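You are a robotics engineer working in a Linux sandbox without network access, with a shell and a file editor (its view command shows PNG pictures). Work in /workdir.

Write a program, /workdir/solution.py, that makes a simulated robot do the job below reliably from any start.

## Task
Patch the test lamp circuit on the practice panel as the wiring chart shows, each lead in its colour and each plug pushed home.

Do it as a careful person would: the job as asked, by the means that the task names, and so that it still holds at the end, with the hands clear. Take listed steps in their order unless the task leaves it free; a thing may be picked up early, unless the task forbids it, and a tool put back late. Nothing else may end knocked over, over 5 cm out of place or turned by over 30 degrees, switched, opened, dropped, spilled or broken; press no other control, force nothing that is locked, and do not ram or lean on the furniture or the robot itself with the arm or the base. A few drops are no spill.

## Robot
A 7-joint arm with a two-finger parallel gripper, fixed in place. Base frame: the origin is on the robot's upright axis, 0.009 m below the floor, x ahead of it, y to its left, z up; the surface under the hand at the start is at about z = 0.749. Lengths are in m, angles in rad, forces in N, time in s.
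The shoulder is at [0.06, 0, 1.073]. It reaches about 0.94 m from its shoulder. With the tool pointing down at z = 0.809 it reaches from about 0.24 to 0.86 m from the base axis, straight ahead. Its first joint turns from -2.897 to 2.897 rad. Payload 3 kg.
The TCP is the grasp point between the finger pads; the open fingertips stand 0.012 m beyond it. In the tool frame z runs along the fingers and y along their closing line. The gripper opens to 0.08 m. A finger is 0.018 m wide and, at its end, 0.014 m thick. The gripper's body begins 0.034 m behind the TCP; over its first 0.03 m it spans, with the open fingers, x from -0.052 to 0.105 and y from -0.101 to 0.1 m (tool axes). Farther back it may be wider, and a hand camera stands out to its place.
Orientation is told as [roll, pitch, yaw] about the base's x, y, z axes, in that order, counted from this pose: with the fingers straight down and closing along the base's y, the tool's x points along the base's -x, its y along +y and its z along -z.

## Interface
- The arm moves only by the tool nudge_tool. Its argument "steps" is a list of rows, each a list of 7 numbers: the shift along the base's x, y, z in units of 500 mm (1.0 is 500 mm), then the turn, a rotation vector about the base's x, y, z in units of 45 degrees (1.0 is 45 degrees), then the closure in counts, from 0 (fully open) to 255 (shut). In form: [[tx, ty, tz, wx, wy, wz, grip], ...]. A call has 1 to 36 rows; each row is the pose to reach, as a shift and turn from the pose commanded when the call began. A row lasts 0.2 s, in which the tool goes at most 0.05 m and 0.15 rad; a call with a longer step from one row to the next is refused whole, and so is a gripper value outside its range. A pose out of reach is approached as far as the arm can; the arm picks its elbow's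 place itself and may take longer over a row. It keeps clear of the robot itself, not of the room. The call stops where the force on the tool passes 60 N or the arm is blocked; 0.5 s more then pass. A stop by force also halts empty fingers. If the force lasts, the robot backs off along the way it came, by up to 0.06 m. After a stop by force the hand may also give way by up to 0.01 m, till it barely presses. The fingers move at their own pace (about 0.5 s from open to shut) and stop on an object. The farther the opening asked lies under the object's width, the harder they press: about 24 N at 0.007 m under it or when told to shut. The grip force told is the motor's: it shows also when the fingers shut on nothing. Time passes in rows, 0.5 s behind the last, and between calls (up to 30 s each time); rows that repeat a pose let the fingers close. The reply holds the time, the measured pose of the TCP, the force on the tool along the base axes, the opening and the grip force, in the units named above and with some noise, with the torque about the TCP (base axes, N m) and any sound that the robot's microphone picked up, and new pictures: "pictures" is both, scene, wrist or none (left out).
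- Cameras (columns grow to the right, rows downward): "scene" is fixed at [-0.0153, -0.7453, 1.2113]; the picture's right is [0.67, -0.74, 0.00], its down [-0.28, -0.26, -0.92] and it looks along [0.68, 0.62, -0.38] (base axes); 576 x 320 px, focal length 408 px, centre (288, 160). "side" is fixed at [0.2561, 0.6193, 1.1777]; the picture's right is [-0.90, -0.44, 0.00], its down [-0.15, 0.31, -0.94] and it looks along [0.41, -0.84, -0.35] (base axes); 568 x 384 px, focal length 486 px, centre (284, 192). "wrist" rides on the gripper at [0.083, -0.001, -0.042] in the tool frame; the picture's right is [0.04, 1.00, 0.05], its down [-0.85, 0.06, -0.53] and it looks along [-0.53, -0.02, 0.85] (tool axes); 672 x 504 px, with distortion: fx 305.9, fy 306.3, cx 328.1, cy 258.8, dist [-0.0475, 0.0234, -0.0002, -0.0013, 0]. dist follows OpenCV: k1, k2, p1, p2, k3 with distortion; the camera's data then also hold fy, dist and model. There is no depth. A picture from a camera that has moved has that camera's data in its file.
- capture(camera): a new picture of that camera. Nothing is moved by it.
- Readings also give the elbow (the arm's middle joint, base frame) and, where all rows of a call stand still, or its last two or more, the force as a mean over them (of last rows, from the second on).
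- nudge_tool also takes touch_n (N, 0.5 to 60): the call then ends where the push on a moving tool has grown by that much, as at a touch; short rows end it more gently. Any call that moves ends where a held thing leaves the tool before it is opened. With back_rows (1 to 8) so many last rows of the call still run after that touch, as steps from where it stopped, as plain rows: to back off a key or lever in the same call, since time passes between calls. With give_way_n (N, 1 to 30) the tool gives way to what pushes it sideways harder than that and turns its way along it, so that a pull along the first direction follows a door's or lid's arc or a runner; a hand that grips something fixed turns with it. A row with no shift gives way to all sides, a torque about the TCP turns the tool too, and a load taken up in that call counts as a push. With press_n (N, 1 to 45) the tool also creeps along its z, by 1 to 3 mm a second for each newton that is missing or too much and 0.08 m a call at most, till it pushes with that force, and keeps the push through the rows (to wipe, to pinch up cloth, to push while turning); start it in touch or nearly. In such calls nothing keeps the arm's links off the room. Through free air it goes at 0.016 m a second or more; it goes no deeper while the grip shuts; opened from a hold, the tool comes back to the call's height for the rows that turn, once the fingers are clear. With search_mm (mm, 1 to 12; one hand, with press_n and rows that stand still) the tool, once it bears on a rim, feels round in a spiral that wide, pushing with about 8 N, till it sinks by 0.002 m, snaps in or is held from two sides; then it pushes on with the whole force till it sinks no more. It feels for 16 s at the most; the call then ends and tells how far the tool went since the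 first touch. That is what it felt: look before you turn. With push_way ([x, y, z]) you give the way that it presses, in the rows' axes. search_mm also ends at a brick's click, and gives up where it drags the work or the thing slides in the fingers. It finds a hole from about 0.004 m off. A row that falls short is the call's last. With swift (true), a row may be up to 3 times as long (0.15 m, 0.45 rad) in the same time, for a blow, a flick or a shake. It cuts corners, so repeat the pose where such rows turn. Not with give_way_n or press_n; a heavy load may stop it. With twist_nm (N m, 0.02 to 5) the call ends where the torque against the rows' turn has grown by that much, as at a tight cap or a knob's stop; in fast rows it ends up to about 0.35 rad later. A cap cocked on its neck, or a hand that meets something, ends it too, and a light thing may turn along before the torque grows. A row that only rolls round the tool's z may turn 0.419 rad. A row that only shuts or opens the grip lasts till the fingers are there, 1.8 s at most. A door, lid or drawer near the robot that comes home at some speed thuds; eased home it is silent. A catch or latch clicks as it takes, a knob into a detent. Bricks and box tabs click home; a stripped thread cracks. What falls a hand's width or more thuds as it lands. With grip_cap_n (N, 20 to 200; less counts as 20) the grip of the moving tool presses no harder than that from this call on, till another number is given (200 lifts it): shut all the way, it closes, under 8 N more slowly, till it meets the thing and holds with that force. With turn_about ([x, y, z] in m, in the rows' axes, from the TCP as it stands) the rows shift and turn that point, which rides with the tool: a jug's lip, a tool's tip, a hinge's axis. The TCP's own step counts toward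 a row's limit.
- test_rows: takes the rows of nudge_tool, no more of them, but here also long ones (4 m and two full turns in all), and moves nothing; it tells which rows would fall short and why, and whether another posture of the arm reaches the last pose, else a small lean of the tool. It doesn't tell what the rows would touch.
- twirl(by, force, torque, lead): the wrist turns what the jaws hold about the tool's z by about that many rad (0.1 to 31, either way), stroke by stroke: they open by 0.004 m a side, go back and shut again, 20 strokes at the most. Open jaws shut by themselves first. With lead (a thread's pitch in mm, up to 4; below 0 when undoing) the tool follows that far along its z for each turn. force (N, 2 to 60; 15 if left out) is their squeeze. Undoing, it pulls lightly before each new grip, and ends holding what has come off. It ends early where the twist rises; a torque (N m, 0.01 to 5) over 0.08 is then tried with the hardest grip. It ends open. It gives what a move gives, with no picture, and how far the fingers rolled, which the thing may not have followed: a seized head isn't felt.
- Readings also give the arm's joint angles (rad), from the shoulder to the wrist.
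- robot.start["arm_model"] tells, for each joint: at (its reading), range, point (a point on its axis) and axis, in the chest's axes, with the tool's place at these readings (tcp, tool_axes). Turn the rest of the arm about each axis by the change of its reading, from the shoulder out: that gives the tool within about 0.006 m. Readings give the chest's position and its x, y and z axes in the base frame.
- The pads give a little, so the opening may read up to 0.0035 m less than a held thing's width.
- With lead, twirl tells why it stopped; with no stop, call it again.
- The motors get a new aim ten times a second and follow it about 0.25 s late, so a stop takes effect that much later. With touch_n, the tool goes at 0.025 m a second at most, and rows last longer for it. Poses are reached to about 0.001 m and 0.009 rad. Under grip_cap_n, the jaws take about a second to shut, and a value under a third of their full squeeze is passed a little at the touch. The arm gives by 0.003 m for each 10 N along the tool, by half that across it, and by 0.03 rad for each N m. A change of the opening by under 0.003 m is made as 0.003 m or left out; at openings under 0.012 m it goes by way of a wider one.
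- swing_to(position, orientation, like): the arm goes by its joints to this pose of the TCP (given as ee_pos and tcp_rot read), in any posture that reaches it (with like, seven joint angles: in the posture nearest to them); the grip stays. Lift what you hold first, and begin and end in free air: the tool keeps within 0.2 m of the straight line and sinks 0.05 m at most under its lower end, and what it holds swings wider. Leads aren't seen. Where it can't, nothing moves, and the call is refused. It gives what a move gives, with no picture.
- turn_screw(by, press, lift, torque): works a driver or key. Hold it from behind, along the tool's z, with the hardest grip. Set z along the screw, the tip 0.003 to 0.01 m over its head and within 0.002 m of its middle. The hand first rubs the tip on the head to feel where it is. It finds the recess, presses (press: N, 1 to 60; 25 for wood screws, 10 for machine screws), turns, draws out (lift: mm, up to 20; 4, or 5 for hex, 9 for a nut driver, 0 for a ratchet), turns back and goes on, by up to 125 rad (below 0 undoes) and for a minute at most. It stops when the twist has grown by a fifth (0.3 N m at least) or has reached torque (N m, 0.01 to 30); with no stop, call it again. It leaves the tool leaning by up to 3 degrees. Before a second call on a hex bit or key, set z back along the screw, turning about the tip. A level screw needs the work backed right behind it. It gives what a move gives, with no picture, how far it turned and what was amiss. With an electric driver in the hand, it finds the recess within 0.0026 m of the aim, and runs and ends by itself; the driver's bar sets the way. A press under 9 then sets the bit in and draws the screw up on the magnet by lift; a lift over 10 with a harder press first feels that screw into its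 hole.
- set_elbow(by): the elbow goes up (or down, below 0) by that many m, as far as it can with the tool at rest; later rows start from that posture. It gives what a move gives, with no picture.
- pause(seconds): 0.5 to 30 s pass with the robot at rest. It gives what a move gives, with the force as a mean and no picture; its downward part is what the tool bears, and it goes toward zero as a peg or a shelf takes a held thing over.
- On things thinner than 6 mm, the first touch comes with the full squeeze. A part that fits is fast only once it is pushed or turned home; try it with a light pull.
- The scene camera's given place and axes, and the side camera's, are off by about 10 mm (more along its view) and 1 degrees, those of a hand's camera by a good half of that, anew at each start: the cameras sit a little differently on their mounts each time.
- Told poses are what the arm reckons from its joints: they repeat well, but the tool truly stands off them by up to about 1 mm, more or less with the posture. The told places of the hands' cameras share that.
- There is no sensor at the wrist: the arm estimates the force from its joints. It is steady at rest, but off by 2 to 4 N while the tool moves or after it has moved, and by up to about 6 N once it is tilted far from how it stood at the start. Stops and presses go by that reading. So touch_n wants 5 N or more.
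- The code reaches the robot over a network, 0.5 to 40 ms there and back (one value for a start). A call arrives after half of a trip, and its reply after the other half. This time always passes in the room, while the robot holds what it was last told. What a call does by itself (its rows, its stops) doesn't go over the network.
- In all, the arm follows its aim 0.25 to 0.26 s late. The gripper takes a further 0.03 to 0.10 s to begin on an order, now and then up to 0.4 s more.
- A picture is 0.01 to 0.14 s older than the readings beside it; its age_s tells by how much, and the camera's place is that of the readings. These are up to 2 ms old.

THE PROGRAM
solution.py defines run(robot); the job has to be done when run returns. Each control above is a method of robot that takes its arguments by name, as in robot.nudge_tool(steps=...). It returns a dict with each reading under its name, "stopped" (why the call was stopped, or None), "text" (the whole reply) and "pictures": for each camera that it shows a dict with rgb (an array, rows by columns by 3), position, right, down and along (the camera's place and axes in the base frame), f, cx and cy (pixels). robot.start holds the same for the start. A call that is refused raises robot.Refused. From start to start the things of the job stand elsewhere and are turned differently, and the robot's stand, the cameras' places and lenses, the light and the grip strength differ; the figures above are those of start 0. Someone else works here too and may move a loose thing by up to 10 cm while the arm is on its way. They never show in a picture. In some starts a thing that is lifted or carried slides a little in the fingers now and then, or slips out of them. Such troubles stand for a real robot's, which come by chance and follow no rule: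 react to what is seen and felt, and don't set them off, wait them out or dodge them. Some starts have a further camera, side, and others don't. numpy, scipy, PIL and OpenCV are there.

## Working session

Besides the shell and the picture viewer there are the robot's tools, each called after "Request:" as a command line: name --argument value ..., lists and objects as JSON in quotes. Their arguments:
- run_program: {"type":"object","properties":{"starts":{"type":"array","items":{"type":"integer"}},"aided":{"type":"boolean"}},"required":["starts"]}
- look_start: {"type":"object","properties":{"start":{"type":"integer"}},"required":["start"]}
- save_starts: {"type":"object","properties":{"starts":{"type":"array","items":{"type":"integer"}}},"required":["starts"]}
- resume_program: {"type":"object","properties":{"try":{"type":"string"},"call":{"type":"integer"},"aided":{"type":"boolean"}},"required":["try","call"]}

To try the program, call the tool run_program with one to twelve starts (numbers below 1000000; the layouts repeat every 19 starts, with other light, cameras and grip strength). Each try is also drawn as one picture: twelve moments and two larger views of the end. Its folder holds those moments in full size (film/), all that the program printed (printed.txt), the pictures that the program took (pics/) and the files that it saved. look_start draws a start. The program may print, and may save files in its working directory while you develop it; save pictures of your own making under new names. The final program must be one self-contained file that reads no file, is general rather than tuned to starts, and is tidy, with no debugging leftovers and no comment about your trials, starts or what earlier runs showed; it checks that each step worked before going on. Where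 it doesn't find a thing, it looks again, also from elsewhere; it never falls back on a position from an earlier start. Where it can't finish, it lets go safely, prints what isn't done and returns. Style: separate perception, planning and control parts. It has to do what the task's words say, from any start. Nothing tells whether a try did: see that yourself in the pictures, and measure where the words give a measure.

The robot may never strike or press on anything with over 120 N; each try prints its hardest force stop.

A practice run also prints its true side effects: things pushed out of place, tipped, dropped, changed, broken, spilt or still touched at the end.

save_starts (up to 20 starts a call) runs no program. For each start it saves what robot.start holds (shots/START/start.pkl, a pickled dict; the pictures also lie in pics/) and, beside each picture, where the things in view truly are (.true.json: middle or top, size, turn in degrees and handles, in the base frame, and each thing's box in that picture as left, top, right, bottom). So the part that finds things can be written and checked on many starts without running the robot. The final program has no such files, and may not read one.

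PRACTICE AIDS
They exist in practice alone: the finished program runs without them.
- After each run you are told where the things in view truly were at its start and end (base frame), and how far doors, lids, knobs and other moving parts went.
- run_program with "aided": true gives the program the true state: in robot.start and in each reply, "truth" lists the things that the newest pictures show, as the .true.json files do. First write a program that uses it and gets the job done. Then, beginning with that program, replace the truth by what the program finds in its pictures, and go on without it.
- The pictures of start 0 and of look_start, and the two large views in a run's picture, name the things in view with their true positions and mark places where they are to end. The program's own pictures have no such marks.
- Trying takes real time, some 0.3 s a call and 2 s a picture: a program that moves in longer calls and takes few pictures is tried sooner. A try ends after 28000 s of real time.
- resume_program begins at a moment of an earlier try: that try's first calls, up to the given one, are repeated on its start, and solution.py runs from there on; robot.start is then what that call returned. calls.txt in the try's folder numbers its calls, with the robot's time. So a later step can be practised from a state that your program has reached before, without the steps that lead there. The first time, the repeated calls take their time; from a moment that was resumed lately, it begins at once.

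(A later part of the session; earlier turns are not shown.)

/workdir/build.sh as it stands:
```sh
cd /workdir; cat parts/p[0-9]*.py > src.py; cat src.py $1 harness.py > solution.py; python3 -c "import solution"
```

```bash
cd /workdir && cat parts/p2_plug.py parts/p3_plan.py
```

```text
# Stretches of a barrel's outline, which runs round the foot, up, round the top and down.
ABOVE_FOOT = np.r_[18:52]
CLEAR_OF_PADS = np.r_[0:17, 30:40, 53:56]


@dataclass
class Barrel:
    """A plug's round body: the middle of the end with the pin, and the way to the other end."""
    foot: np.ndarray
    axis: np.ndarray
    scale: float

    def along(self, share):
        return self.foot + np.multiply.outer(share, self.axis) * PLUG_LENGTH * self.scale

    @property
    def tip(self):
        return self.along(-PIN_LENGTH / PLUG_LENGTH)

    @property
    def grip_point(self):
        return self.along(1.0) - self.axis * GRIP_BELOW_TOP

    @property
    def pitch(self):
        return np.arctan2(self.axis[0], self.axis[2])

    def relative_to(self, position, attitude):
        back = attitude.inv()
        return Barrel(back.apply(self.foot - position), back.apply(self.axis), self.scale)

    def moved(self, change):
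        """The barrel shifted by change[:3] and turned about its middle by change[3:]."""
        axis = Rotation.from_rotvec(change[3:]).apply(self.axis)
        foot = self.along(0.5) + change[:3] - axis * PLUG_LENGTH * self.scale / 2
        return Barrel(foot, axis, self.scale)

    def flipped(self):
        return Barrel(self.along(1.0), -self.axis, self.scale)

    def outline(self, view):
        """Picture places round the barrel's silhouette, and their outward normals."""
        radius, sight = PLUG_RADIUS * self.scale, view.origin - self.foot
        height = sight @ self.axis
        facing = unit(sight - height * self.axis)
        sideways = np.cross(self.axis, facing)
        graze = np.arccos(min(radius / max(sight @ facing, 1e-9), 0.95))
        steps = (np.arange(14) + 0.5) / 14

        def end(start, face_seen):
            return start + (2 * np.pi * np.sign(start) * face_seen - 2 * start) * steps

        angles = np.r_[end(-graze, height < 0), graze + 0 * steps,
                       end(graze, height > PLUG_LENGTH * self.scale), -graze + 0 * steps]
        flank = 0.06 + 0.92 * steps
        spine = self.along(np.r_[np.zeros(len(steps)), flank, np.ones(len(steps)), flank[::-1]])
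        rim = np.outer(np.cos(angles), facing) + np.outer(np.sin(angles), sideways)
        gaze = spine + radius * rim - view.origin
        slope = np.arctan2(abs(np.sum(gaze * rim, 1)), abs(gaze @ self.axis))[:, None]
        fillet = np.repeat([FOOT_FILLET, 0, -TOP_FILLET, 0], len(steps))[:, None] * self.scale
        uv = view.project(spine + (radius - abs(fillet) * (1 - np.cos(slope))) * rim
                          + fillet * (1 - np.sin(slope)) * self.axis)
        normals = unit(np.roll(uv, -1, 0) - np.roll(uv, 1, 0))[:, ::-1] * [1, -1]
        return uv, normals * np.sign(np.sum(normals * (uv - uv.mean(0))))

    def paint(self, view):
        """The colour that the picture shows where the barrel is."""
        return np.median(np.nan_to_num(view.colours(self.along(np.linspace(0.1, 0.9, 25)))), axis=0)

    def top_paint(self, view):
        """The colour of the highest stretch in the picture, where the light is best."""
        colours = view.colours(self.along(np.linspace(0.0, 1.15, 30)))
        return np.median(colours[~np.isnan(colours[:, 0])][-10:], axis=0)


def tint(colours, white):
    """Colours as chromaticity and a little brightness, so that shading counts for little."""
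    balanced = colours / white + 0.04
    total = balanced.sum(-1, keepdims=True)
    return np.concatenate([balanced / total, 0.12 * np.log(total)], -1)


def likeness(colours, paint, white):
    """1 where a colour is the given paint, falling to 0 as it differs."""
    gap = np.linalg.norm(tint(colours, white) - tint(paint, white), axis=-1)
    return np.nan_to_num(1 / (1 + (gap / 0.17) ** 3))


def find_edges(view, barrel, white, span):
    """Near each place of the outline, the sharpest edge at which the barrel's paint ends.

    Gives the edges, their normals, which of them are clear, and which lie within the picture.
    """
    uv, normals = barrel.outline(view)
    per_metre = view.focal[0] / np.linalg.norm(barrel.along(0.5) - view.origin)
    margin = int(2 * (2 + 0.0008 * per_metre))
    half = int(2 * (1.5 + span * per_metre))
    offsets = np.arange(-half - margin, half + margin + 1) / 2
    across = view.pixels(uv[:, None] + normals[:, None] * offsets[:, None])
    shown = ~np.isnan(across).any((1, 2))
    across = cv2.GaussianBlur(np.nan_to_num(across), (0, 3), 1.4, sigmaY=0.7)
    like = likeness(across, barrel.paint(view), white)
    fall = like[:, :-2 * margin] - like[:, 2 * margin:]
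    sharp = np.linalg.norm(np.gradient((across / white + 0.02) ** 0.7, axis=1), axis=-1)
    score = sharp[:, margin:-margin] * fall.clip(0, 0.25)
    offsets, score = offsets[margin + 1:-margin - 1], np.where(
        score[:, 1:-1] > np.maximum(score[:, :-2], score[:, 2:]).clip(0.001), score[:, 1:-1], 0)
    found = offsets[(np.sqrt(score) * np.exp(-(2 * offsets / half) ** 2)).argmax(1), None]
    return uv + normals * found, normals, shown & score.any(1), shown


def fit_barrel(views, guess, white, play, reach=0.005, part=slice(None)):
    """Fit a barrel to its edges; play holds the likely changes of pose, one to a row.

    Gives the barrel and the share of its pictured outline that lies on an edge.
    """
    amounts = np.zeros(len(play))
    for span in (reach, reach * 0.6, 0.002, 0.001):
        barrel = guess.moved(amounts @ play)
        edges = [[item[part] for item in find_edges(view, barrel, white, span)] for view in views]

        def misfit(x):
            tried = guess.moved(x @ play)
            return np.concatenate([np.sum((tried.outline(view)[0][part] - uv) * normals, 1) * clear
                                   for view, (uv, normals, clear, _) in zip(views, edges)])

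        def softened(x, knee=600 * span):
            errors = misfit(x)
            return np.r_[np.sign(errors) * knee * np.sqrt(np.log1p((errors / knee) ** 2)), x]

        amounts = least_squares(softened, amounts, max_nfev=15).x
    *_, clear, shown = map(np.concatenate, zip(*edges))
    on_edge = clear & (abs(misfit(amounts)) < 1.5)
    return guess.moved(amounts @ play), on_edge.sum() / max(shown.sum(), 0.6 * len(shown))


def fit_upright(view, guess, white):
    """The plug that stands upright near the guess, or None."""
    barrel, share = fit_barrel([view], guess, white, np.eye(6)[:2] * 0.005, part=ABOVE_FOOT)
    return barrel if share > 0.5 else None


def fit_leaning(views, upright, white):
    """The plug that has its pin in the same hole as the upright one but may lean, or None."""
    lever = (PLUG_LENGTH + PIN_LENGTH) * upright.scale / 2
    leans = 0.12 * np.array([[lever, 0, 0, 0, 1, 0], [0, -lever, 0, 1, 0, 0]])
    play = np.vstack([leans, np.eye(6)[:3] * 0.0005])
    fits = [fit_barrel(views, upright.moved(lean), white, play, reach=0.003)
            for lean in (np.zeros(6), *leans, *-leans)]
    barrel, share = max(fits, key=lambda fit: fit[1])
    return barrel if share > 0.6 else None


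def pin_evidence(views, barrel, white):
    """How much more a thin stripe shows in all views just before the pin's tip than beyond it."""
    middle = barrel.tip + np.linspace(-0.0045, 0.0035, 16)[:, None, None] * barrel.axis
    stripes = []
    for view in views:
        sideways = unit(np.cross(barrel.axis, view.origin - barrel.tip))
        across = np.linspace(-0.003, 0.003, 9)[:, None] * sideways
        shade = np.nan_to_num(view.colours(middle + across))
        stripes += [np.linalg.norm((shade[:, 2:-2] - shade[:, [side]]) / white, axis=-1).mean(1)
                    for side in (0, -1)]
    stripe = np.log(0.03 + np.min(stripes, axis=0))
    return stripe[8:].mean() - stripe[:8].mean()


def fit_held(hand_view, held, white):
    """The plug if it sits between the pads much as believed, or None; in the hand's frame."""
    play = np.diag([0.0004, 0.0004, 0.0008, 0, 0.02, 0])[[0, 1, 2, 4]]
    barrel, share = fit_barrel([hand_view], held, white, play, part=CLEAR_OF_PADS)
    DEBUG('held', held, barrel, share)
    return barrel if share > 0.7 and np.linalg.norm(barrel.tip - held.tip) < 0.002 else None


def fit_slid(hand_views, held, white):
    """The plug after it has slid and pivoted between the pads, or None if it is not plain."""
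    def merit(fit):
        slide = np.linalg.norm(fit[0].along(0.5) - held.along(0.5))
        return fit[1] + 0.5 * pin_evidence(hand_views, fit[0], white) - (slide / 0.02) ** 2

    play = np.eye(6)[:3] * [[0.005], [0.0004], [0.005]]
    guesses = [held.moved(np.array([0, 0, -0.002, 0, pivot, 0]))
               for pivot in np.linspace(-0.6, 0.6, 25)]
    barrel, share = max((fit_barrel(hand_views, guess, white, play, 0.008, CLEAR_OF_PADS)
                         for guess in guesses), key=merit)
    return barrel if share > 0.55 else None


def paint_cover(view, paint, white):
    """How far each pixel stands out from the scene as the paint, in shade or in sheen."""
    change = tint(cv2.blur(view.rgb, (3, 3)), white) - tint(paint, white)
    beyond_sheen = (change[..., 3] - 0.07).clip(0)
    gap = np.hypot(np.linalg.norm(change[..., :3], axis=-1), beyond_sheen)
    return np.float32(1 / (1 + (gap / (0.55 * np.median(gap) + 1e-6)) ** 3))


def thick_paint(view, paint, white, near, standing):
    """The view reduced to patches of the paint as wide as a barrel, less the standing barrels."""
    def disc(radius):
        size = 2 * int(radius * view.focal[0] / np.linalg.norm(near - view.origin)) + 1
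        return cv2.getStructuringElement(cv2.MORPH_ELLIPSE, (size, size))

    cover = paint_cover(view, paint, white)
    too_wide = cv2.morphologyEx(cover, cv2.MORPH_OPEN, disc(2.2 * PLUG_RADIUS))
    for barrel in standing:
        cv2.fillConvexPoly(cover, np.int32(barrel.outline(view)[0].round()), 0.0)
    patches = copy.copy(view)
    patches.rgb = np.dstack([(cv2.erode(cover, disc(PLUG_RADIUS / 2)) - too_wide).clip(0)] * 3)
    return patches


def spot_barrels(patches, places, scale, apart, count=4):
    """Rough barrels at those of the places which lie on a patch in most views."""
    def painted(points):
        shown = np.nan_to_num([view.colours(points)[..., 0] for view in patches], nan=0.1)
        return np.exp(np.log(shown + 0.05).mean(0))

    slopes = np.array([-1.2, -0.6, -0.25, 0.0, 0.25, 0.6, 1.2])[:, None, None]
    axes = unit(level_circle(36)[:18] + UP * slopes).reshape(-1, 3)
    rods = axes[:, None] * np.linspace(-0.4, 0.4, 9)[:, None] * PLUG_LENGTH * scale
    scores = np.concatenate([painted(chunk) for chunk in np.array_split(places, 20)])
    places = places[np.argsort(-scores)[:250]]
    scores = painted(places[:, None, None] + rods).mean(-1)
    for _ in range(count):
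        place, axis = np.unravel_index(scores.argmax(), scores.shape)
        if scores[place, axis] > 0.15:
            DEBUG('spot', places[place], scores[place, axis])
            yield Barrel(places[place] - axes[axis] * PLUG_LENGTH * scale / 2, axes[axis], scale)
        scores[np.linalg.norm(places - places[place], axis=1) < apart] = 0


def fit_loose(views, guesses, places, paint, white):
    """The plug that lies near one of the guesses and at one of the places, or None."""
    best, best_share = None, 0.6
    for guess in guesses:
        clear = [view for view in views if likeness(guess.paint(view), paint, white) > 0.4]
        if len(clear) < 3:
            continue
        level = unit(np.cross(guess.axis, UP))
        turns = 0.25 * np.array([level, np.cross(guess.axis, level)])
        play = np.vstack([np.eye(6)[:3] * 0.005, np.c_[np.zeros((2, 3)), turns]])
        barrel, share = fit_barrel(clear, fit_barrel(clear, guess, white, play)[0], white, play)
        DEBUG('loose', barrel, share, [pin_evidence(clear, b, white) for b in (barrel, barrel.flipped())], len(clear))
        if share > best_share and np.linalg.norm(places - barrel.along(0.5), axis=1).min() < 0.005:
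            best = max(barrel, barrel.flipped(), key=lambda way: pin_evidence(clear, way, white))
            best_share = share
    return best


def gap_under(view, seated, white):
    """How far a plug stands above the given seated one, or None if it is not plain."""
    play = np.eye(6)[:3] * [[0.0002], [0.0002], [0.005]]
    fits = [fit_barrel([view], seated.moved(rise), white, play, 0.003, ABOVE_FOOT)
            for rise in (np.zeros(6), play[2])]
    barrel, share = max(fits, key=lambda fit: fit[1])
    return barrel.foot[2] - seated.foot[2] if share > 0.6 else None


# --------------------------------------------------------------------------------------------
# Planning (places are in the panel's frame)
# --------------------------------------------------------------------------------------------

# Arches that lift the cord over standing plugs: share of the way, shift to the chart, height.
ARCH_OVER_MATE = ((0.3, 0.03, 0.17), (1.1, 0.02, 0.19))
ARCH_FROM_RACK = ((0.3, -0.03, 0.19), (0.7, -0.04, 0.17))


@dataclass(eq=False)
class Plug:
    """One end of a lead, with the hole that its pin was last in."""
    colour: str
    place: np.ndarray
    home: bool = False


@dataclass
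class Grasp:
    """How to take a lying plug (in the base frame), and whether it can then be set upright."""
    position: np.ndarray
    attitude: Rotation
    opening: float
    rightable: bool


def assign_leads(links, leads):
    """Give each link a near lead of its colour; gives (lead, sockets) in working order.

    The cords leave the plugs toward the chart, so links that touch the far row come first.
    """
    goals = [SOCKETS[sockets] for _, *sockets in links]
    distance = np.array([[np.linalg.norm((first.place + second.place) / 2 - goal.mean(0))
                          for first, second in leads] for goal in goals])
    unlike = np.array([[lead[0].colour != colour for lead in leads] for colour, *_ in links])
    pairs = [pair for pair in zip(*linear_sum_assignment(distance ** 2 + 99 * unlike))
             if not unlike[pair]]
    pairs.sort(key=lambda pair: (-goals[pair[0]][:, 0].max(), distance[pair]))
    return [(leads[lead], goals[link]) for link, lead in pairs]


def passes(start, other, goal):
    """Whether a plug carried along the panel from start to goal goes by the other place."""
    return (start[1] - other[1]) * (goal[1] - other[1]) < -0.001


def order_ends(lead, sockets):
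    """The two (plug, socket) moves that keep the cord slack and cross it least, or None."""
    options = []
    for (mover, anchor), (first, second) in itertools.product((lead, lead[::-1]),
                                                              (sockets, sockets[::-1])):
        crossings = sum([passes(mover.place, anchor.place, first),
                         passes(anchor.place, first, second)])
        span = np.linalg.norm((first - anchor.place)[:2])
        if span < SLACK_SPAN:
            options.append(((crossings, span), [(mover, first), (anchor, second)]))
    return min(options, key=lambda option: option[0])[1] if options else None


def plan_moves(lead, sockets, free_holes):
    """The (plug, hole) moves for a lead; a short one first has an end put in a nearer rack hole."""
    def distance(place):
        return np.linalg.norm(place - sockets.mean(0))

    moves = order_ends(lead, sockets)
    if moves:
        return moves
    near, far = sorted(lead, key=lambda plug: distance(plug.place))
    for hole in sorted(free_holes, key=distance):
        moves = order_ends((Plug(near.colour, hole), far), sockets)
        if moves and np.linalg.norm(hole - far.place) < SLACK_SPAN:
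            return [(near, hole)] + [(far if plug is far else near, goal) for plug, goal in moves]
    raise Trouble("the lead is too short to reach from the rack")


def on_panel(place):
    return bool(np.all((PANEL_FACE[0] < place[:2]) & (place[:2] < PANEL_FACE[1])))


def over(place, height=CARRY_HEIGHT):
    return np.array([place[0], place[1], height])


def plan_carry(start, goal, mate, plugs):
    """The way from above the start to above the goal for a plug whose cord leads to its mate."""
    if mate.home:
        arch = ARCH_OVER_MATE if passes(start, mate.place, goal) else ()
    else:
        arch = ARCH_FROM_RACK if any(p.home and passes(start, p.place, goal) for p in plugs) else ()
    way = np.array([over(start), *(over(start + share * (goal - start) + [shift, 0, 0], height)
                                   for share, shift, height in arch), over(goal)])
    if np.linalg.norm(way - mate.place - UP * PLUG_LENGTH, axis=1).max() > TAUT_SPAN:
        raise Trouble("the cord would be pulled taut")
    return way


def ground(places, standing):
    """Height of the table, the kit or a standing plug at each of the places."""
    x, y = places[:, :1], abs(places[:, 1:2])
    front, back, inner, outer, top = KIT_BLOCKS.T
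    kit = np.where((front < x) & (x < back) & (inner <= y) & (y < outer), top, TABLE_LEVEL).max(1)
    distance, nearest = cKDTree(standing[:, :2]).query(places[:, :2])
    return np.where(distance < 1.5 * PLUG_RADIUS, standing[nearest, 2] + PLUG_LENGTH + 0.003, kit)


def resting_places(around, reach, standing):
    """Places near the given one where a fallen plug's middle may be."""
    steps = np.arange(-reach, reach, 0.003)
    spots = np.array([[around[0] + x, around[1] + y, 0.0] for x in steps for y in steps])
    spots[:, 2] = ground(spots, standing)
    free = cKDTree(standing[:, :2]).query(spots[:, :2])[0] > 1.8 * PLUG_RADIUS
    spots = spots[free & (spots[:, 2] <= 0)] + UP * PLUG_RADIUS
    return np.vstack([spots + UP * lift for lift in (0.0, 0.005, 0.01, 0.016, 0.024)])


def hand_underside(opening):
    """Points that cover the underside of the fingers, body and camera, in the hand's frame."""
    gap = opening / 2
    patches = ((-0.010, 0.010, gap, gap + 0.014, -FINGER_REACH),
               (-0.011, 0.011, gap, gap + 0.020, 0.003), (-0.012, 0.012, gap, gap + 0.026, 0.018),
               (-0.026, 0.026, 0.0, 0.1, 0.034), (-0.105, 0.052, 0.0, 0.025, 0.034))
    return np.array([[x, side * y, z] for rear, front, inner, outer, z in patches
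                     for x in np.r_[rear:front:0.005, front]
                     for y in np.r_[inner:outer:0.005, outer] for side in (1, -1)])


def plan_grasp(panel, barrel, standing):
    """The best grasp by an end of a lying plug, clear of its cord; None if it is hemmed in.

    Only a plug that is held by its top, the pin away from the camera, can be set upright.
    """
    heading = np.arctan2(-barrel.axis[1], -barrel.axis[0]) - panel.yaw
    angles, options = np.linspace(-0.45, 0.45, 7), []
    for share, flip, skew, lean, sink in itertools.product(
            (1.05, 0.88, 0.7, 0.5, 0.0), (0.0, np.pi), angles, angles, (0.008, 0.006, 0.0045)):
        yaw = (heading + flip + skew + np.pi) % (2 * np.pi) - np.pi
        attitude, opening = turn(panel.yaw + yaw, lean), 0.019 + 0.017 * abs(skew)
        back = attitude.apply(UP)
        position = barrel.along(share) + back * (FINGER_REACH - sink + 0.009 * abs(np.tan(lean)))
        cord = barrel.relative_to(position, attitude).along(CORD_EXIT)
        on_cord = abs(cord[0]) < 0.0115 and cord[2] > -FINGER_REACH - 0.003
        if on_cord or not YAW_RANGE[0] < yaw < YAW_RANGE[1]:
            continue
        points = panel.local(position + attitude.apply(hand_underside(opening)))
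        if np.all(points[:, 2] > ground(points, standing) - 0.001):
            rightable = 0.6 < share < 1 and not flip and barrel.axis @ back > -0.2
            awkward = abs(skew) + abs(lean) + 0.1 * abs(yaw) + 0.5 * abs(share - 0.88) - 150 * sink
            options.append((awkward - rightable, Grasp(position, attitude, opening, rightable)))
            DEBUG('option', awkward - rightable, share, flip, yaw, skew, lean, sink, rightable)
    return min(options, key=lambda option: option[0])[1] if options else None


def plan_righting(panel, held, side):
    """Tool poses that swing a plug held crosswise into line, its pin against the panel's side.

    Gives the poses, the first of them short of the panel, and how the plug is held afterwards.
    """
    pivot, yaw = held.along(0.88), panel.yaw + np.clip(-side * np.pi / 2, *YAW_RANGE)
    lever = np.linalg.norm(held.tip - pivot)
    run_up = [(held.pitch, gap, 0.009) for gap in (0.012, 0.008, 0.005, 0.003)]
    swing = [(held.pitch * (1 - t), 0.001, 0.009 + min(0.02 * t, 0.004))
             for t in np.linspace(0, 1, 25)]
    poses = []
    for pitch, gap, depth in run_up + swing:
        attitude = turn(yaw, min(-pitch, MOST_LEAN))
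        tip = panel.world([0.0, side * (PANEL_FACE[1, 1] + gap), -depth])
        poses.append((tip + attitude.apply(lever * turn(0.0, pitch).apply(UP) - pivot), attitude))
    return poses, Barrel(pivot - UP * np.linalg.norm(held.foot - pivot), UP, held.scale)


def open_links(links, leads):
    """The links that have no lead of their colour home in both sockets."""
    def sockets_of(lead):
        return {np.linalg.norm(SOCKETS - plug.place, axis=1).argmin() for plug in lead if plug.home}

    made = [(lead[0].colour, sockets_of(lead)) for lead in leads]
    return [(colour, *sockets) for colour, *sockets in links if (colour, set(sockets)) not in made]
```

```bash
cd /workdir && cat parts/p4_arm.py; sed -n 1,240p parts/p5_job.py
```

```text
# --------------------------------------------------------------------------------------------
# Control
# --------------------------------------------------------------------------------------------

class Arm:
    """Moves the tool through poses of the base frame and keeps the newest readings."""

    def __init__(self, robot):
        self.robot, self.reading = robot, robot.start
        self.aim, self.aim_attitude = self.position, self.attitude
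        self.closure, self.snaps, self.hindrance = 0.0, 0, None

    @property
    def position(self):
        return np.array(self.reading["ee_pos"])

    @property
    def attitude(self):
        return Rotation.from_euler("xyz", self.reading["tcp_rot"])

    @property
    def force(self):
        return np.array(self.reading.get("mean force", self.reading["contact_force"]))

    @property
    def opening(self):
        return self.reading["gripper_width"]

    @property
    def picture(self):
        return self.reading["pictures"]["wrist"]

    def send(self, poses, **options):
        """One call with a row for each pose; True if it ran to its end."""
        rows = [[*(position - self.aim) / 0.5,
                 *(attitude * self.aim_attitude.inv()).as_rotvec() / (np.pi / 4), self.closure]
                for position, attitude in poses]
        self.reading = self.robot.nudge_tool(steps=np.array(rows).tolist(), **options)
        self.snaps += any("heard" in line and "snap" in line
                          for line in self.reading["text"].splitlines())
        fell_short = "out of reach" in self.reading["text"]
        self.hindrance = "out of reach" if fell_short else self.reading["stopped"]
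        if self.hindrance or "press_n" in options:
            self.aim, self.aim_attitude = self.position, self.attitude
        else:
            self.aim, self.aim_attitude = poses[-1]
        return not self.hindrance

    def move(self, way, attitude=None, pace=0.045, rest=1, look=False, **options):
        """Go through the points of the way, turning evenly; pace is the travel in one row."""
        points = np.vstack([self.aim, way])
        start = self.aim_attitude
        swing = np.zeros(3) if attitude is None else (attitude * start.inv()).as_rotvec()
        travel = np.r_[0, np.cumsum(np.linalg.norm(np.diff(points, axis=0), axis=1) + 1e-6)]
        count = int(np.ceil(max(travel[-1] / pace, np.linalg.norm(swing) / 0.14)))
        strides = np.r_[0.5, np.ones(count - 1), 0.5]
        poses = [(np.array([np.interp(share * travel[-1], travel, c) for c in points.T]),
                  Rotation.from_rotvec(share * swing) * start)
                 for share in np.r_[np.cumsum(strides) / strides.sum(), np.ones(rest + look)]]
        while len(poses) > 36:
            if not self.send(poses[:30], **options):
                return False
            poses = poses[30:]
        return self.send(poses, pictures="wrist" if look else "none", **options)

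    def travel(self, way, attitude=None, **options):
        """A move through free air, which nothing should stop."""
        if not self.move(way, attitude, **options):
            raise Trouble(f"the arm was stopped: {self.hindrance}")

    def settle(self, position, attitude):
        """In free air: go to a pose, then take out what the joints tell is still missing."""
        for _ in range(3):
            self.travel([position], attitude, pace=0.02, rest=2)
            self.aim, self.aim_attitude = self.position, self.attitude
            if np.linalg.norm((self.position - position)[:2]) < 0.0004:
                break

    def push_down(self, seat, forces):
        """Push straight down, ever harder, till the tool bears firmly at the seat; ease off."""
        way, snaps = unit(np.r_[SHOULDER - seat[:2], 0.0]) * ARM_DRIFT - UP, self.snaps
        for force in forces:
            depth = max(force - max(self.force[2], 0.0), 0.0) * ARM_GIVE
            relief = self.force * [1, 1, 0] * ARM_GIVE * 0.4 * (force != forces[0])
            ran = self.move([self.aim + way * depth + relief], pace=0.003, rest=2)
            gap = self.position[2] - seat[2]
            DEBUG('push', force, self.force, (self.position - seat) * 1e3, self.snaps > snaps, ran)
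            arrived = self.snaps > snaps or gap < HOME_TOLERANCE / 2
            if not ran or (arrived and self.force[2] > FIRM_PUSH) or gap < -PIN_LENGTH / 2:
                break
        self.move([self.position], pace=0.01)

    def go_to_height(self, height):
        self.move([np.r_[self.aim[:2], height]], pace=0.004, rest=2)

    def set_opening(self, width):
        self.closure = float(np.round(255 * (1 - width / 0.08)))

    def grip(self, width, squeeze=200):
        self.set_opening(width)
        self.send([(self.aim, self.aim_attitude)], grip_cap_n=squeeze)

    def feel_for_hole(self, reach):
        self.send([(self.aim, self.aim_attitude)] * 5, press_n=10, push_way=[0, 0, -1],
                  search_mm=1000 * reach)


class Surveyor:
    """Takes the hand camera to viewpoints, and to further ones where a thing is not found."""

    OVERVIEW = ((0.0, 0.0, 0.17), 0.0, 0.4)

    def __init__(self, arm):
        self.arm = arm
        self.mount, self.panel, self.marks = np.zeros(6), None, None
        self.white, self.paints = None, {}

    @property
    def view(self):
        return View(self.arm.picture, self.mount)

    def look(self, place, yaw=0.0, pitch=0.0):
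        self.arm.travel([self.panel.world(place)], turn(self.panel.yaw + yaw, pitch), look=True)
        return self.view

    def upright(self, place):
        return Barrel(self.panel.world(place), UP, self.panel.scale)

    def colour_of(self, barrel):
        return colour_name(barrel.top_paint(self.view) / self.white)

    def glimpses(self):
        """Rough frames of the panel, from the start picture and from a row of lookouts."""
        yield find_panel(self.view)
        for reach, bearing in itertools.product((0.5, 0.58), (0.0, 0.5, -0.5, 1.0, -1.0)):
            self.arm.travel([turn(bearing).apply([reach, 0.0, 1.1])], turn(bearing), look=True)
            yield find_panel(self.view)

    def survey_panel(self):
        viewpoints = (self.OVERVIEW, ((0.02, 0.04, 0.13), 0.7), ((0.0, 0.0, 0.08), 0.0),
                      ((0.02, -0.04, 0.13), -0.7), ((-0.04, 0.0, 0.2), 0.0, -0.2))
        for rough in filter(None, self.glimpses()):
            self.panel, pictures = rough, []
            for viewpoint in viewpoints:
                self.look(*viewpoint)
                pictures.append(self.arm.picture)
            fitted = calibrate(pictures, rough.origin)
            if fitted:
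                self.mount, self.panel = fitted
                overview = View(pictures[0], self.mount)
                whites = paper_white(overview, self.panel.world(SOCKETS), np.eye(3)[:2])
                self.white = np.median(whites, axis=0)
                self.marks = print_marks(overview, self.panel)
                DEBUG('cal', self.mount, self.panel, self.white)
                return
        raise Trouble("the panel was not found")

    def follow_panel(self):
        """See in the newest picture whether the panel has moved; False if it does not show."""
        found = track_panel(self.view, self.panel, self.marks)
        DEBUG('follow', found)
        if found and abs(found.world(SOCKETS) - self.panel.world(SOCKETS)).max() > 0.001:
            self.panel = found
        return found is not None

    def refind_panel(self):
        for viewpoint in (self.OVERVIEW, ((-0.04, 0.06, 0.25), 0.0, 0.2),
                          ((0.0, -0.06, 0.25), 0.0, 0.4)):
            self.look(*viewpoint)
            if self.follow_panel():
                return
        raise Trouble("the panel was not found again")

    def survey_chart(self):
        for viewpoint in (((0.04, 0.0, 0.24), 0.0, -0.44), ((0.0, 0.0, 0.24), 0.0, -0.6),
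                          ((0.02, 0.06, 0.26), -0.2, -0.4), ((0.02, -0.06, 0.2), 0.2, -0.6)):
            links = read_chart(self.look(*viewpoint), self.panel)
            DEBUG('chart', links)
            if links:
                return links
            self.follow_panel()
        raise Trouble("the chart could not be read")

    def survey_rack(self, holes):
        """The holes of one rack, and the leads that stand in neighbouring pairs of them."""
        colours, shifts = [None] * len(holes), []
        for offset in ((0.04, 0.05, 0.12), (0.04, -0.05, 0.12), (0.06, 0, 0.15), (0.02, 0, 0.12)):
            view = self.look(holes.mean(0) + offset)
            barrels = [fit_upright(view, self.upright(hole), self.white) for hole in holes]
            seen = {k: barrel for k, barrel in enumerate(barrels) if barrel}
            if len(seen) <= len(holes) / 2:
                self.refind_panel()
                continue
            for k, barrel in seen.items():
                colours[k] = self.colour_of(barrel)
                self.paints[colours[k]] = barrel.top_paint(view)
                shifts.append(self.panel.local(barrel.foot) - holes[k])
            DEBUG('rack', list(colours))
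            if all(colours) and colours[::2] == colours[1::2]:
                break
        if shifts:
            holes = holes + np.median(shifts, axis=0)
        leads = [tuple(Plug(colours[k] or colours[k + 1], hole) for hole in holes[k:k + 2])
                 for k in range(0, len(holes), 2) if any(colours[k:k + 2])]
        return list(holes), leads

    def locate(self, plug):
        """The plug as it stands or leans in its hole, or None."""
        self.arm.travel([self.panel.world(over(plug.place))], turn(self.panel.yaw + 0.5), rest=0)
        for yaws in ((0.5, -0.5), (-0.15, 0.85)):
            views = [self.look(plug.place + UP * 0.072, yaw) for yaw in yaws]
            barrel = fit_leaning(views, self.upright(plug.place), self.white)
            DEBUG('locate', barrel, barrel and self.colour_of(barrel))
            if barrel and self.colour_of(barrel) == plug.colour:
                self.paints[plug.colour] = barrel.top_paint(self.view)
                return barrel
        return None

    def search(self, colour, lookouts, standing):
        """A plug of this colour that lies loose near one of the lookouts, or None."""
        paint, others = self.paints[colour], [self.upright(place) for place in standing]

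        def spot(views, places, apart):
            middle = places.mean(0)
            patches = [thick_paint(view, paint, self.white, middle, others) for view in views]
            return spot_barrels(patches, places, self.panel.scale, apart)

        self.arm.set_opening(0.08)
        for _, y, _ in lookouts:
            wide = [self.look((0.01, y + shift, 0.15), 0.0, 0.25) for shift in (0.06, 0.0, -0.06)]
            around = self.panel.world(resting_places((0.0, y), 0.2, standing))
            for guess in spot(wide, around, apart=0.03):
                place = self.panel.local(guess.along(0.5))
                above = np.array([min(place[0], CHART_FOOT - 0.07), place[1], place[2] + 0.09])
                close = [self.look(above, yaw) for yaw in np.linspace(-1.2, 1.4, 5)]
                DEBUG('close', guess, paint, standing)
                near = self.panel.world(resting_places(place, 0.03, standing))
                barrel = fit_loose(close, spot(close, near, apart=0.005), near, paint, self.white)
                if barrel:
                    return barrel
        return None

    def find_hole(self, place):
        """The middle of the socket or rack hole that the hand is above."""
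        radius = (RING_RADIUS if on_panel(place) else HOLE_RADIUS) * self.panel.scale
        found = fit_disc(self.view, self.panel.world(place), radius)
        for yaw in (0.4, -0.4):
            if found is None:
                self.follow_panel()
                found = fit_disc(self.look(over(place), yaw), self.panel.world(place), radius)
        DEBUG('hole', None if found is None else (found - self.panel.world(place)) * 1e3)
        if found is None and not self.follow_panel():
            raise Trouble("the hole was not found")
        return place if found is None else self.panel.local(found)

    def measure_hold(self, held, doubted):
        """How the plug sits in the fingers, or None; in doubt, see it against other backdrops."""
        arm, here = self.arm, self.arm.aim
        views = [self.view.relative_to(arm.position, arm.attitude)]
        steady = fit_held(views[0], held, self.white)
        if steady and not doubted:
            return steady
        for shift in ((-0.035, 0.0, 0.0), (0.0, 0.0, -0.015)):
            arm.travel([here + turn(self.panel.yaw).apply(shift)], look=True)
            views.append(self.view.relative_to(arm.position, arm.attitude))
        DEBUG('slid', held, fit_slid(views, held, self.white))
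        return fit_slid(views, held, self.white)

    def looks_home(self, plug):
        """Whether the newest picture shows the plug, in its colour, right down on its socket."""
        seated = self.upright(plug.place)
        gap = gap_under(self.view, seated, self.white)
        DEBUG('gap', plug.colour, gap and gap * 1e3)
        right_down = gap is not None and abs(gap) < HOME_TOLERANCE
        return right_down and self.colour_of(seated) == plug.colour


class Patcher:
    """Carries plugs from the racks to the sockets and pushes them home."""

    def __init__(self, robot):
        self.arm = Arm(robot)
        self.surveyor = Surveyor(self.arm)
        self.links, self.holes, self.leads = [], [], []
        self.held, self.hold_doubted = None, False

    @property
    def panel(self):
        return self.surveyor.panel

    @property
    def plugs(self):
        return [plug for lead in self.leads for plug in lead]

    def mate(self, plug):
        return self.plugs[self.plugs.index(plug) ^ 1]

    def rise(self):
        place = self.panel.local(self.arm.aim)
        above = over(place, max(place[2], CARRY_HEIGHT))
        self.arm.move([self.panel.world(above)], pace=0.03, look=True)

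    def let_go(self):
        self.arm.grip(APPROACH_OPENING)
        self.held, self.hold_doubted = None, False
        self.rise()

    def gripping(self):
        return 0.6 < self.arm.opening / (2 * PLUG_RADIUS * self.panel.scale) < 1.1

    def check_grip(self):
        if not self.gripping():
            raise Trouble("the plug is not between the fingers")

    def pick(self, barrel):
        """Take a standing plug by its top, leaning with it, and draw it out of its hole."""
        arm, lean = self.arm, turn(-self.panel.yaw).apply(barrel.axis)
        attitude = turn(self.panel.yaw, np.arctan2(lean[0], lean[2]))
        back, pin = attitude.apply(UP), barrel.along(-0.25)
        squared = Barrel(pin + back * np.linalg.norm(barrel.foot - pin), back, barrel.scale)
        between = (barrel.grip_point + squared.grip_point) / 2
        arm.set_opening(APPROACH_OPENING + np.linalg.norm(barrel.grip_point - squared.grip_point))
        arm.settle(between + back * 0.022, attitude)
        arm.travel([between], pace=0.012)
        DEBUG('at grip', (arm.position - between) * 1e3, arm.force)
        if np.linalg.norm(arm.position - between) > 0.003:
            raise Trouble("the fingers met something on the way to the plug")
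        arm.set_opening(0.0)
        arm.travel([squared.grip_point], rest=3)
        self.check_grip()
        self.held = squared.relative_to(arm.position, arm.attitude)
        self.held.foot[1] = self.held.axis[1] = 0.0
        arm.travel([arm.aim + back * 0.025], pace=0.012, rest=0)

    def pick_up(self, barrel, grasp):
        """Lift a lying plug crosswise, in a grip so light that it can be swung."""
        arm = self.arm
        arm.set_opening(grasp.opening)
        arm.settle(grasp.position + UP * 0.08, grasp.attitude)
        arm.move([grasp.position], pace=0.005, touch_n=9, look=True)
        DEBUG('at lying', (arm.position - grasp.position) * 1e3, arm.force, arm.reading['stopped'])
        if np.linalg.norm(arm.position - grasp.position) > 0.003:
            raise Trouble("the fingers met something on the way to the plug")
        arm.grip(0.0, squeeze=20)
        self.check_grip()
```

```bash
cd /workdir && sed -n 240,480p parts/p5_job.py; cat inj3.py harness.py
```

```text
        self.check_grip()
        lying = barrel.relative_to(arm.position, arm.attitude)
        from_top = Barrel(lying.along(1.0) * [1, 0, 1], -unit(lying.axis * [1, 0, 1]), barrel.scale)
        self.held = from_top.flipped()
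        self.rise()
        arm.travel([arm.aim], turn(self.panel.yaw + YAW_RANGE.mean()))
        self.check_grip()

    def set_upright(self, side):
        """Swing a plug that is held crosswise into line with the fingers; True if it is seen so."""
        arm = self.arm
        poses, righted = plan_righting(self.panel, self.held, side)
        position, attitude = poses[0]
        arm.travel([self.panel.world(over(self.panel.local(position)))], attitude, pace=0.02)
        arm.travel([position], pace=0.005, touch_n=12, look=True)
        arm.send(poses + poses[-1:] * 2, touch_n=20, pictures="wrist")
        DEBUG('swing', arm.force, arm.hindrance)
        arm.grip(0.0)
        self.rise()
        self.surveyor.refind_panel()
        seen = self.surveyor.measure_hold(righted, doubted=True)
        self.held = seen or self.held
        return seen is not None

    def lay_out(self, side):
        """Lay the held plug amid the panel's sockets, turned so that it can be taken by its top."""
        yaw = YAW_RANGE[1] if self.held.pitch > 0 else YAW_RANGE.mean()
        above = self.panel.world(over((0.012, side * 0.055)))
        self.arm.travel([above], turn(self.panel.yaw + yaw), pace=0.02)
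        self.set_down()

    def recover(self, plug):
        """Get a plug that has fallen, or has turned crosswise in the fingers, upright in hand."""
        mate = self.mate(plug)
        standing = np.array([other.place for other in self.plugs if other is not plug])
        lookouts = [(plug.place + mate.place) / 2, plug.place, mate.place / 2]
        side = np.sign(mate.place[1])
        for _ in range(3):
            if self.held:
                self.lay_out(side)
                lookouts = [self.panel.local(self.arm.aim)]
            barrel = self.surveyor.search(plug.colour, lookouts, standing)
            if barrel is None:
                raise Trouble("the plug was not found")
            grasp = plan_grasp(self.panel, barrel, standing)
            DEBUG('lying', barrel, grasp is not None)
            if grasp is None:
                raise Trouble("there is no room for the fingers where the plug lies")
            self.pick_up(barrel, grasp)
            if grasp.rightable and self.set_upright(side):
                return
        raise Trouble("the plug could not be set upright")

    def take(self, plug):
        """Take the plug from its hole; if it has fallen by the rack, its mate goes in its stead."""
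        mate, barrel = self.mate(plug), self.surveyor.locate(plug)
        if barrel is None and not (on_panel(plug.place) or on_panel(mate.place)):
            plug.place, mate.place = mate.place, plug.place
            barrel = self.surveyor.locate(plug)
        if barrel:
            self.pick(barrel)
        else:
            self.recover(plug)

    def carry(self, plug, goal):
        """Take the held plug to above the goal; if the cord catches, go back the same way."""
        arm, here = self.arm, self.panel.local(self.arm.aim)
        way = self.panel.world(plan_carry(here, goal, self.mate(plug), self.plugs))
        arm.travel(way, turn(self.panel.yaw), pace=0.03, look=True)
        DEBUG('carried', arm.force)
        if np.linalg.norm(arm.force) > SNAG_PULL:
            arm.travel(way[::-1], pace=0.03)
            raise Trouble("the cord was caught")

    def enter(self, hole, reach):
        """Put the held plug upright into the hole and push it down; True if it went in.

        The pin feels its way into a socket; on the narrow rack it dabs fore and aft instead.
        """
        arm, pin, snaps = self.arm, PIN_LENGTH * self.panel.scale, self.arm.snaps
        attitude = turn(self.panel.yaw, -self.held.pitch)
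        seat = self.panel.world(hole) - attitude.apply(self.held.foot)

        def started():
            return arm.position[2] < seat[2] + pin - PIN_POINT

        def dab(shift):
            if shift:
                arm.go_to_height(seat[2] + pin + 0.004)
            arm.settle(seat + turn(self.panel.yaw).apply([shift, 0.0, pin + 0.004]), attitude)
            arm.go_to_height(seat[2] + pin - 0.007)
            DEBUG('enter', (arm.position - seat) * 1e3, arm.force)
            return started()

        if on_panel(hole):
            if not dab(0.0):
                arm.feel_for_hole(reach)
                DEBUG('felt', (arm.position - seat) * 1e3, arm.force)
            if not started():
                arm.push_down(seat, (FIRM_PUSH,))
            if started():
                arm.go_to_height(seat[2] + 0.003)
                arm.push_down(seat, (24, 33, 42))
        elif any(dab(shift) for shift in (0.0, 0.002, -0.002, 0.004, -0.004)):
            arm.go_to_height(seat[2] - 0.001)
        return arm.snaps > snaps or abs(arm.position[2] - seat[2]) < PIN_LENGTH / 2

    def insert(self, goal):
        """Get the held plug's pin into the hole at the goal; gives the hole's true place."""
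        for reach in (0.003, 0.005):
            self.check_grip()
            hole = self.surveyor.find_hole(goal)
            self.held = self.surveyor.measure_hold(self.held, self.hold_doubted) or self.held
            if abs(self.held.pitch) > MOST_LEAN:
                raise Trouble("the plug has turned crosswise in the fingers")
            if self.enter(hole, reach):
                self.check_grip()
                return hole
            self.hold_doubted = True
            self.rise()
        raise Trouble("the pin did not find its hole")

    def press_top(self, plug):
        """Push the plug home with the tips of the shut fingers; True if its top ends low enough."""
        arm, snaps = self.arm, self.arm.snaps
        seat = self.surveyor.upright(plug.place).along(1.0) + UP * FINGER_REACH
        arm.set_opening(0.0)
        arm.travel([self.panel.world(over(plug.place))], turn(self.panel.yaw))
        arm.settle(seat + UP * 0.012, turn(self.panel.yaw))
        arm.go_to_height(seat[2] + 0.003)
        arm.push_down(seat, (22, 33, 43, 53))
        gap = arm.position[2] - seat[2]
        DEBUG('top', gap * 1e3, arm.snaps > snaps)
        self.rise()
        return arm.snaps > snaps or abs(gap) < HOME_TOLERANCE

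    def transfer(self, plug, goal):
        """Take the plug to a rack hole and stand it there, or to a socket and push it home."""
        snaps = self.arm.snaps
        if self.held is None:
            self.take(plug)
        elif abs(self.held.pitch) > MOST_LEAN:
            self.recover(plug)
        self.carry(plug, goal)
        plug.place = self.insert(goal)
        self.let_go()
        if on_panel(goal):
            snapped = self.arm.snaps > snaps
            plug.home = (snapped and self.surveyor.looks_home(plug)) or self.press_top(plug)
        if not (plug.home or self.surveyor.locate(plug)):
            raise Trouble("the plug does not stand in its hole")

    def set_down(self):
        """Give up a held plug gently: lower it till it bears on something, then open."""
        if self.held and self.gripping():
            self.arm.move([self.arm.aim - UP * 0.15], pace=0.005, touch_n=7)
        self.let_go()

    def persist(self, plug, goal, tries=4):
        """Transfer the plug; after a trouble, back off, look again and go on from there."""
        for _ in range(tries):
            try:
                return self.transfer(plug, goal)
            except Trouble as trouble:
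                print(f"With a {plug.colour} plug: {trouble}.")
            if self.held and self.gripping():
                self.rise()
            else:
                self.let_go()
                self.surveyor.refind_panel()
        self.set_down()
        raise Trouble(f"gave up on a {plug.colour} lead")

    def patch(self, lead, sockets):
        free = [hole for hole in self.holes
                if all(np.linalg.norm(hole - plug.place) > 0.01 for plug in self.plugs)]
        for plug, goal in plan_moves(lead, sockets, free):
            DEBUG('PLUG', plug.colour, np.linalg.norm(SOCKETS - goal, axis=1).argmin() if on_panel(goal) else 'P')
            self.persist(plug, goal)

    def inspect(self):
        """Look at each seated plug once more, and press those that are not plainly home."""
        self.arm.set_opening(0.08)
        self.surveyor.refind_panel()
        doubtful = [plug for plug in self.plugs if on_panel(plug.place)]
        for y in (0.09, 0.0, -0.09):
            self.surveyor.look((-0.03, y, 0.11))
            doubtful = [plug for plug in doubtful if not (
                plug.home and abs(plug.place[1] - y) < 0.05 and self.surveyor.looks_home(plug))]
        for plug in doubtful:
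            plug.home = self.press_top(plug)

    def work(self):
        self.surveyor.survey_panel()
        self.links = self.surveyor.survey_chart()
        for rack in RACK_HOLES:
            holes, leads = self.surveyor.survey_rack(rack)
            self.holes += holes
            self.leads += leads
        if not self.leads:
            raise Trouble("no leads were found")
        for lead, sockets in assign_leads(self.links, self.leads):
            try:
                self.patch(lead, sockets)
            except Trouble as trouble:
                print(f"Going on without it: {trouble}.")
        self.inspect()

    def withdraw(self):
        if self.panel:
            self.set_down()
            self.arm.set_opening(0.08)
            clear = self.panel.world((0.02, 0.0, 0.18))
            self.arm.move([clear], turn(self.panel.yaw, 0.3), look=True)

    def report(self):
        missing = open_links(self.links, self.leads)
        for colour, first, second in missing:
            print(f"Not done: {colour} lead from {SOCKET_NAMES[first]} to {SOCKET_NAMES[second]}.")
        if not self.links:
            print("Not done: no lead is patched.")
        elif not missing:
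            print("All leads are patched and home.")


def run(robot):
    patcher = Patcher(robot)
    try:
        patcher.work()
    except (Trouble, robot.Refused) as trouble:
        print(f"Stopped: {trouble}.")
    patcher.withdraw()
    patcher.report()

_carry = Patcher.carry
class Stop(Exception): pass
SEEN = []
def carry(self, plug, goal):
    key = (id(plug), tuple(goal))
    if key in SEEN: return _carry(self, plug, goal)
    SEEN.append(key)
    rng = np.random.default_rng(int(abs(self.arm.robot.start['pictures']['scene']['position'][0]) * 1e5) + 1000 * len(SEEN))
    if rng.random() > RATE: return _carry(self, plug, goal)
    way = np.vstack([self.arm.aim, self.panel.world(plan_carry(self.panel.local(self.arm.aim), goal, self.mate(plug), self.plugs))])
    t = np.r_[0, np.cumsum(np.linalg.norm(np.diff(way, axis=0), axis=1))]
    far = rng.uniform(0.01, 0.09) if rng.random() < 0.75 else rng.uniform(0.09, t[-1])
    end = [np.interp(far, t, c) for c in way.T]
    self.arm.travel(np.vstack([way[t < far], end]), turn(self.panel.yaw), pace=0.03)
    self.arm.grip(0.03)
    print('drop', len(SEEN) - 1, round(far, 2), plug.colour)
    DEBUG('drop', plug.colour, self.panel.local(end), self.mate(plug).place, [(p.colour, p.place) for p in self.plugs if p is not plug])
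    raise Trouble('injected')
Patcher.carry = carry
_persist = Patcher.persist
def persist(self, plug, goal):
    try: _persist(self, plug, goal)
    except Trouble: raise Stop
Patcher.persist = persist
_whole = run
RATE = 0.25
def run(robot):
    try: _whole(robot)
    except Stop: pass

_run = run
def run(robot):
    import pickle, inspect, dataclasses
    log, notes = [], []
    def pack(name, kw, r):
        r = dict(r); r['pictures'] = {k: {**v, 'rgb': cv2.imencode('.jpg', v['rgb'], [1, 97, cv2.IMWRITE_JPEG_SAMPLING_FACTOR, cv2.IMWRITE_JPEG_SAMPLING_FACTOR_444])[1]} for k, v in r.get('pictures', {}).items()}
        where = [f.function for f in inspect.stack(0)[2:9] if f.function not in ('send', 'move', 'run', '<module>', 'travel')]
        log.append((name, kw, r, where))
    class Proxy:
        start = {k: v for k, v in robot.start.items() if k != 'truth'}; Refused = robot.Refused
        def __getattr__(self, name):
            def call(**kw):
                r = getattr(robot, name)(**kw); pack(name, kw, r)
                return {k: v for k, v in r.items() if k != 'truth'}
            return call
    import builtins
    globals()['print'] = lambda *a, **k: builtins.print(f'[{len(log)-1}]', *a, **k)
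    globals()['DEBUG'] = lambda *a: notes.append((len(log) - 1,) + tuple(dataclasses.astuple(x) if dataclasses.is_dataclass(x) else x for x in a))
    np.set_printoptions(precision=4, suppress=True, linewidth=200)
    pack('start', {}, robot.start)
    try:
        _run(Proxy())
    finally:
        pickle.dump(log, open('log.pkl', 'wb')); pickle.dump(notes, open('notes.pkl', 'wb'))
```

```bash
cd /workdir && sh build.sh inj3.py && rm -rf v/parts_018 && cp -r parts v/parts_018 && cat rec.py && ls runs | tail -5
```

```text
from util import *
from src import *
import sys
np.set_printoptions(precision=0,suppress=True,linewidth=200)
ims=[];ims2=[]
def hand(V,i,d):
    im=(255*(V(i).rgb[250:484,230:450]/255)**.7).astype(np.uint8); cv2.putText(im,f'{d[9:]}:{i}',(2,14),0,.5,(0,0,0),3); cv2.putText(im,f'{d[9:]}:{i}',(2,14),0,.5,(255,255,255)); return im
for d in sys.argv[1:]:
    L,N,m,F,w,V=ctx('runs/'+d); B=turn(F.yaw).inv(); print(d); opts=[]; lo=[]; nclose=0; out=[]
    P=lambda i,*a: out.append((i,' '.join(map(str,a))))
    for n in N:
        if n[1]=='drop': P(n[0],'DROP',n[2],n[3]*1e3)
        if n[1]=='close': lo=[]; nclose+=1
        if n[1]=='loose': lo.append((n[3],n[4]))
        if n[1]=='option': opts.append(n[2:])
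        if n[1]=='lying':
            b=Barrel(*n[2]); k=max(lo); P(n[0],' lying',F.local(b.along(.5))*1e3,B.apply(b.axis)*10,f'n{nclose} sh{k[0]:.2f} pin{max(k[1]):.1f}/{min(k[1]):.1f}','G',*([f'{x:.2g}' for x in np.round(min(opts)[1:],4)] if opts else '-')); opts=[]; nclose=0
            v=V(n[0]-2); im=crop(v,b.along(.5),[b],f'{d[9:]}:{n[0]}',h=55,wd=55,k=2); cc=np.clip(v.project(b.along(.5)).astype(int),-50,[720,550])
            cv2.circle(im,tuple(((v.project(b.tip)-cc+55.5)*2).astype(int).tolist()),4,(255,0,255),1); ims.append(im)
        if n[1]=='at lying' and np.linalg.norm(n[2])>2: P(n[0],'  at',n[2],n[3])
        if n[1]=='swing' and n[3]: P(n[0],'  swing',n[3][:20])
        if n[1]=='slid': P(n[0],'  slid',*([round(np.degrees(Barrel(*n[3]).pitch)),(Barrel(*n[3]).tip-Barrel(*n[2]).tip)*1e3] if n[3] else [None]))
        if n[1]=='felt': P(n[0],'  felt',n[2])
        if n[1]=='top': P(n[0],'  top',round(n[2],1),n[3])
    for i,l in enumerate(L):
        if 'limit' in str(l[2].get('stopped')) and 'press_top' not in l[3]: P(i,'  STOP',l[3][:2],F.local(l[2]['ee_pos'])*1e3,np.degrees(l[2]['tcp_rot']))
    for l in open(f'runs/{d}/printed.txt'):
        if l[0]=='[' and 'drop' not in l and 'injected' not in l: P(int(l[1:l.index(']')]),'  !',l.split(': ',1)[-1].strip()[:70])
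    for i,t in sorted(out,key=lambda o:o[0]): print(f'{i:4}',t)
if ims: save('v/a.png',grid(ims[:45],9))
017_start48
017_start49
017_start50
017_start51
017_start52
```

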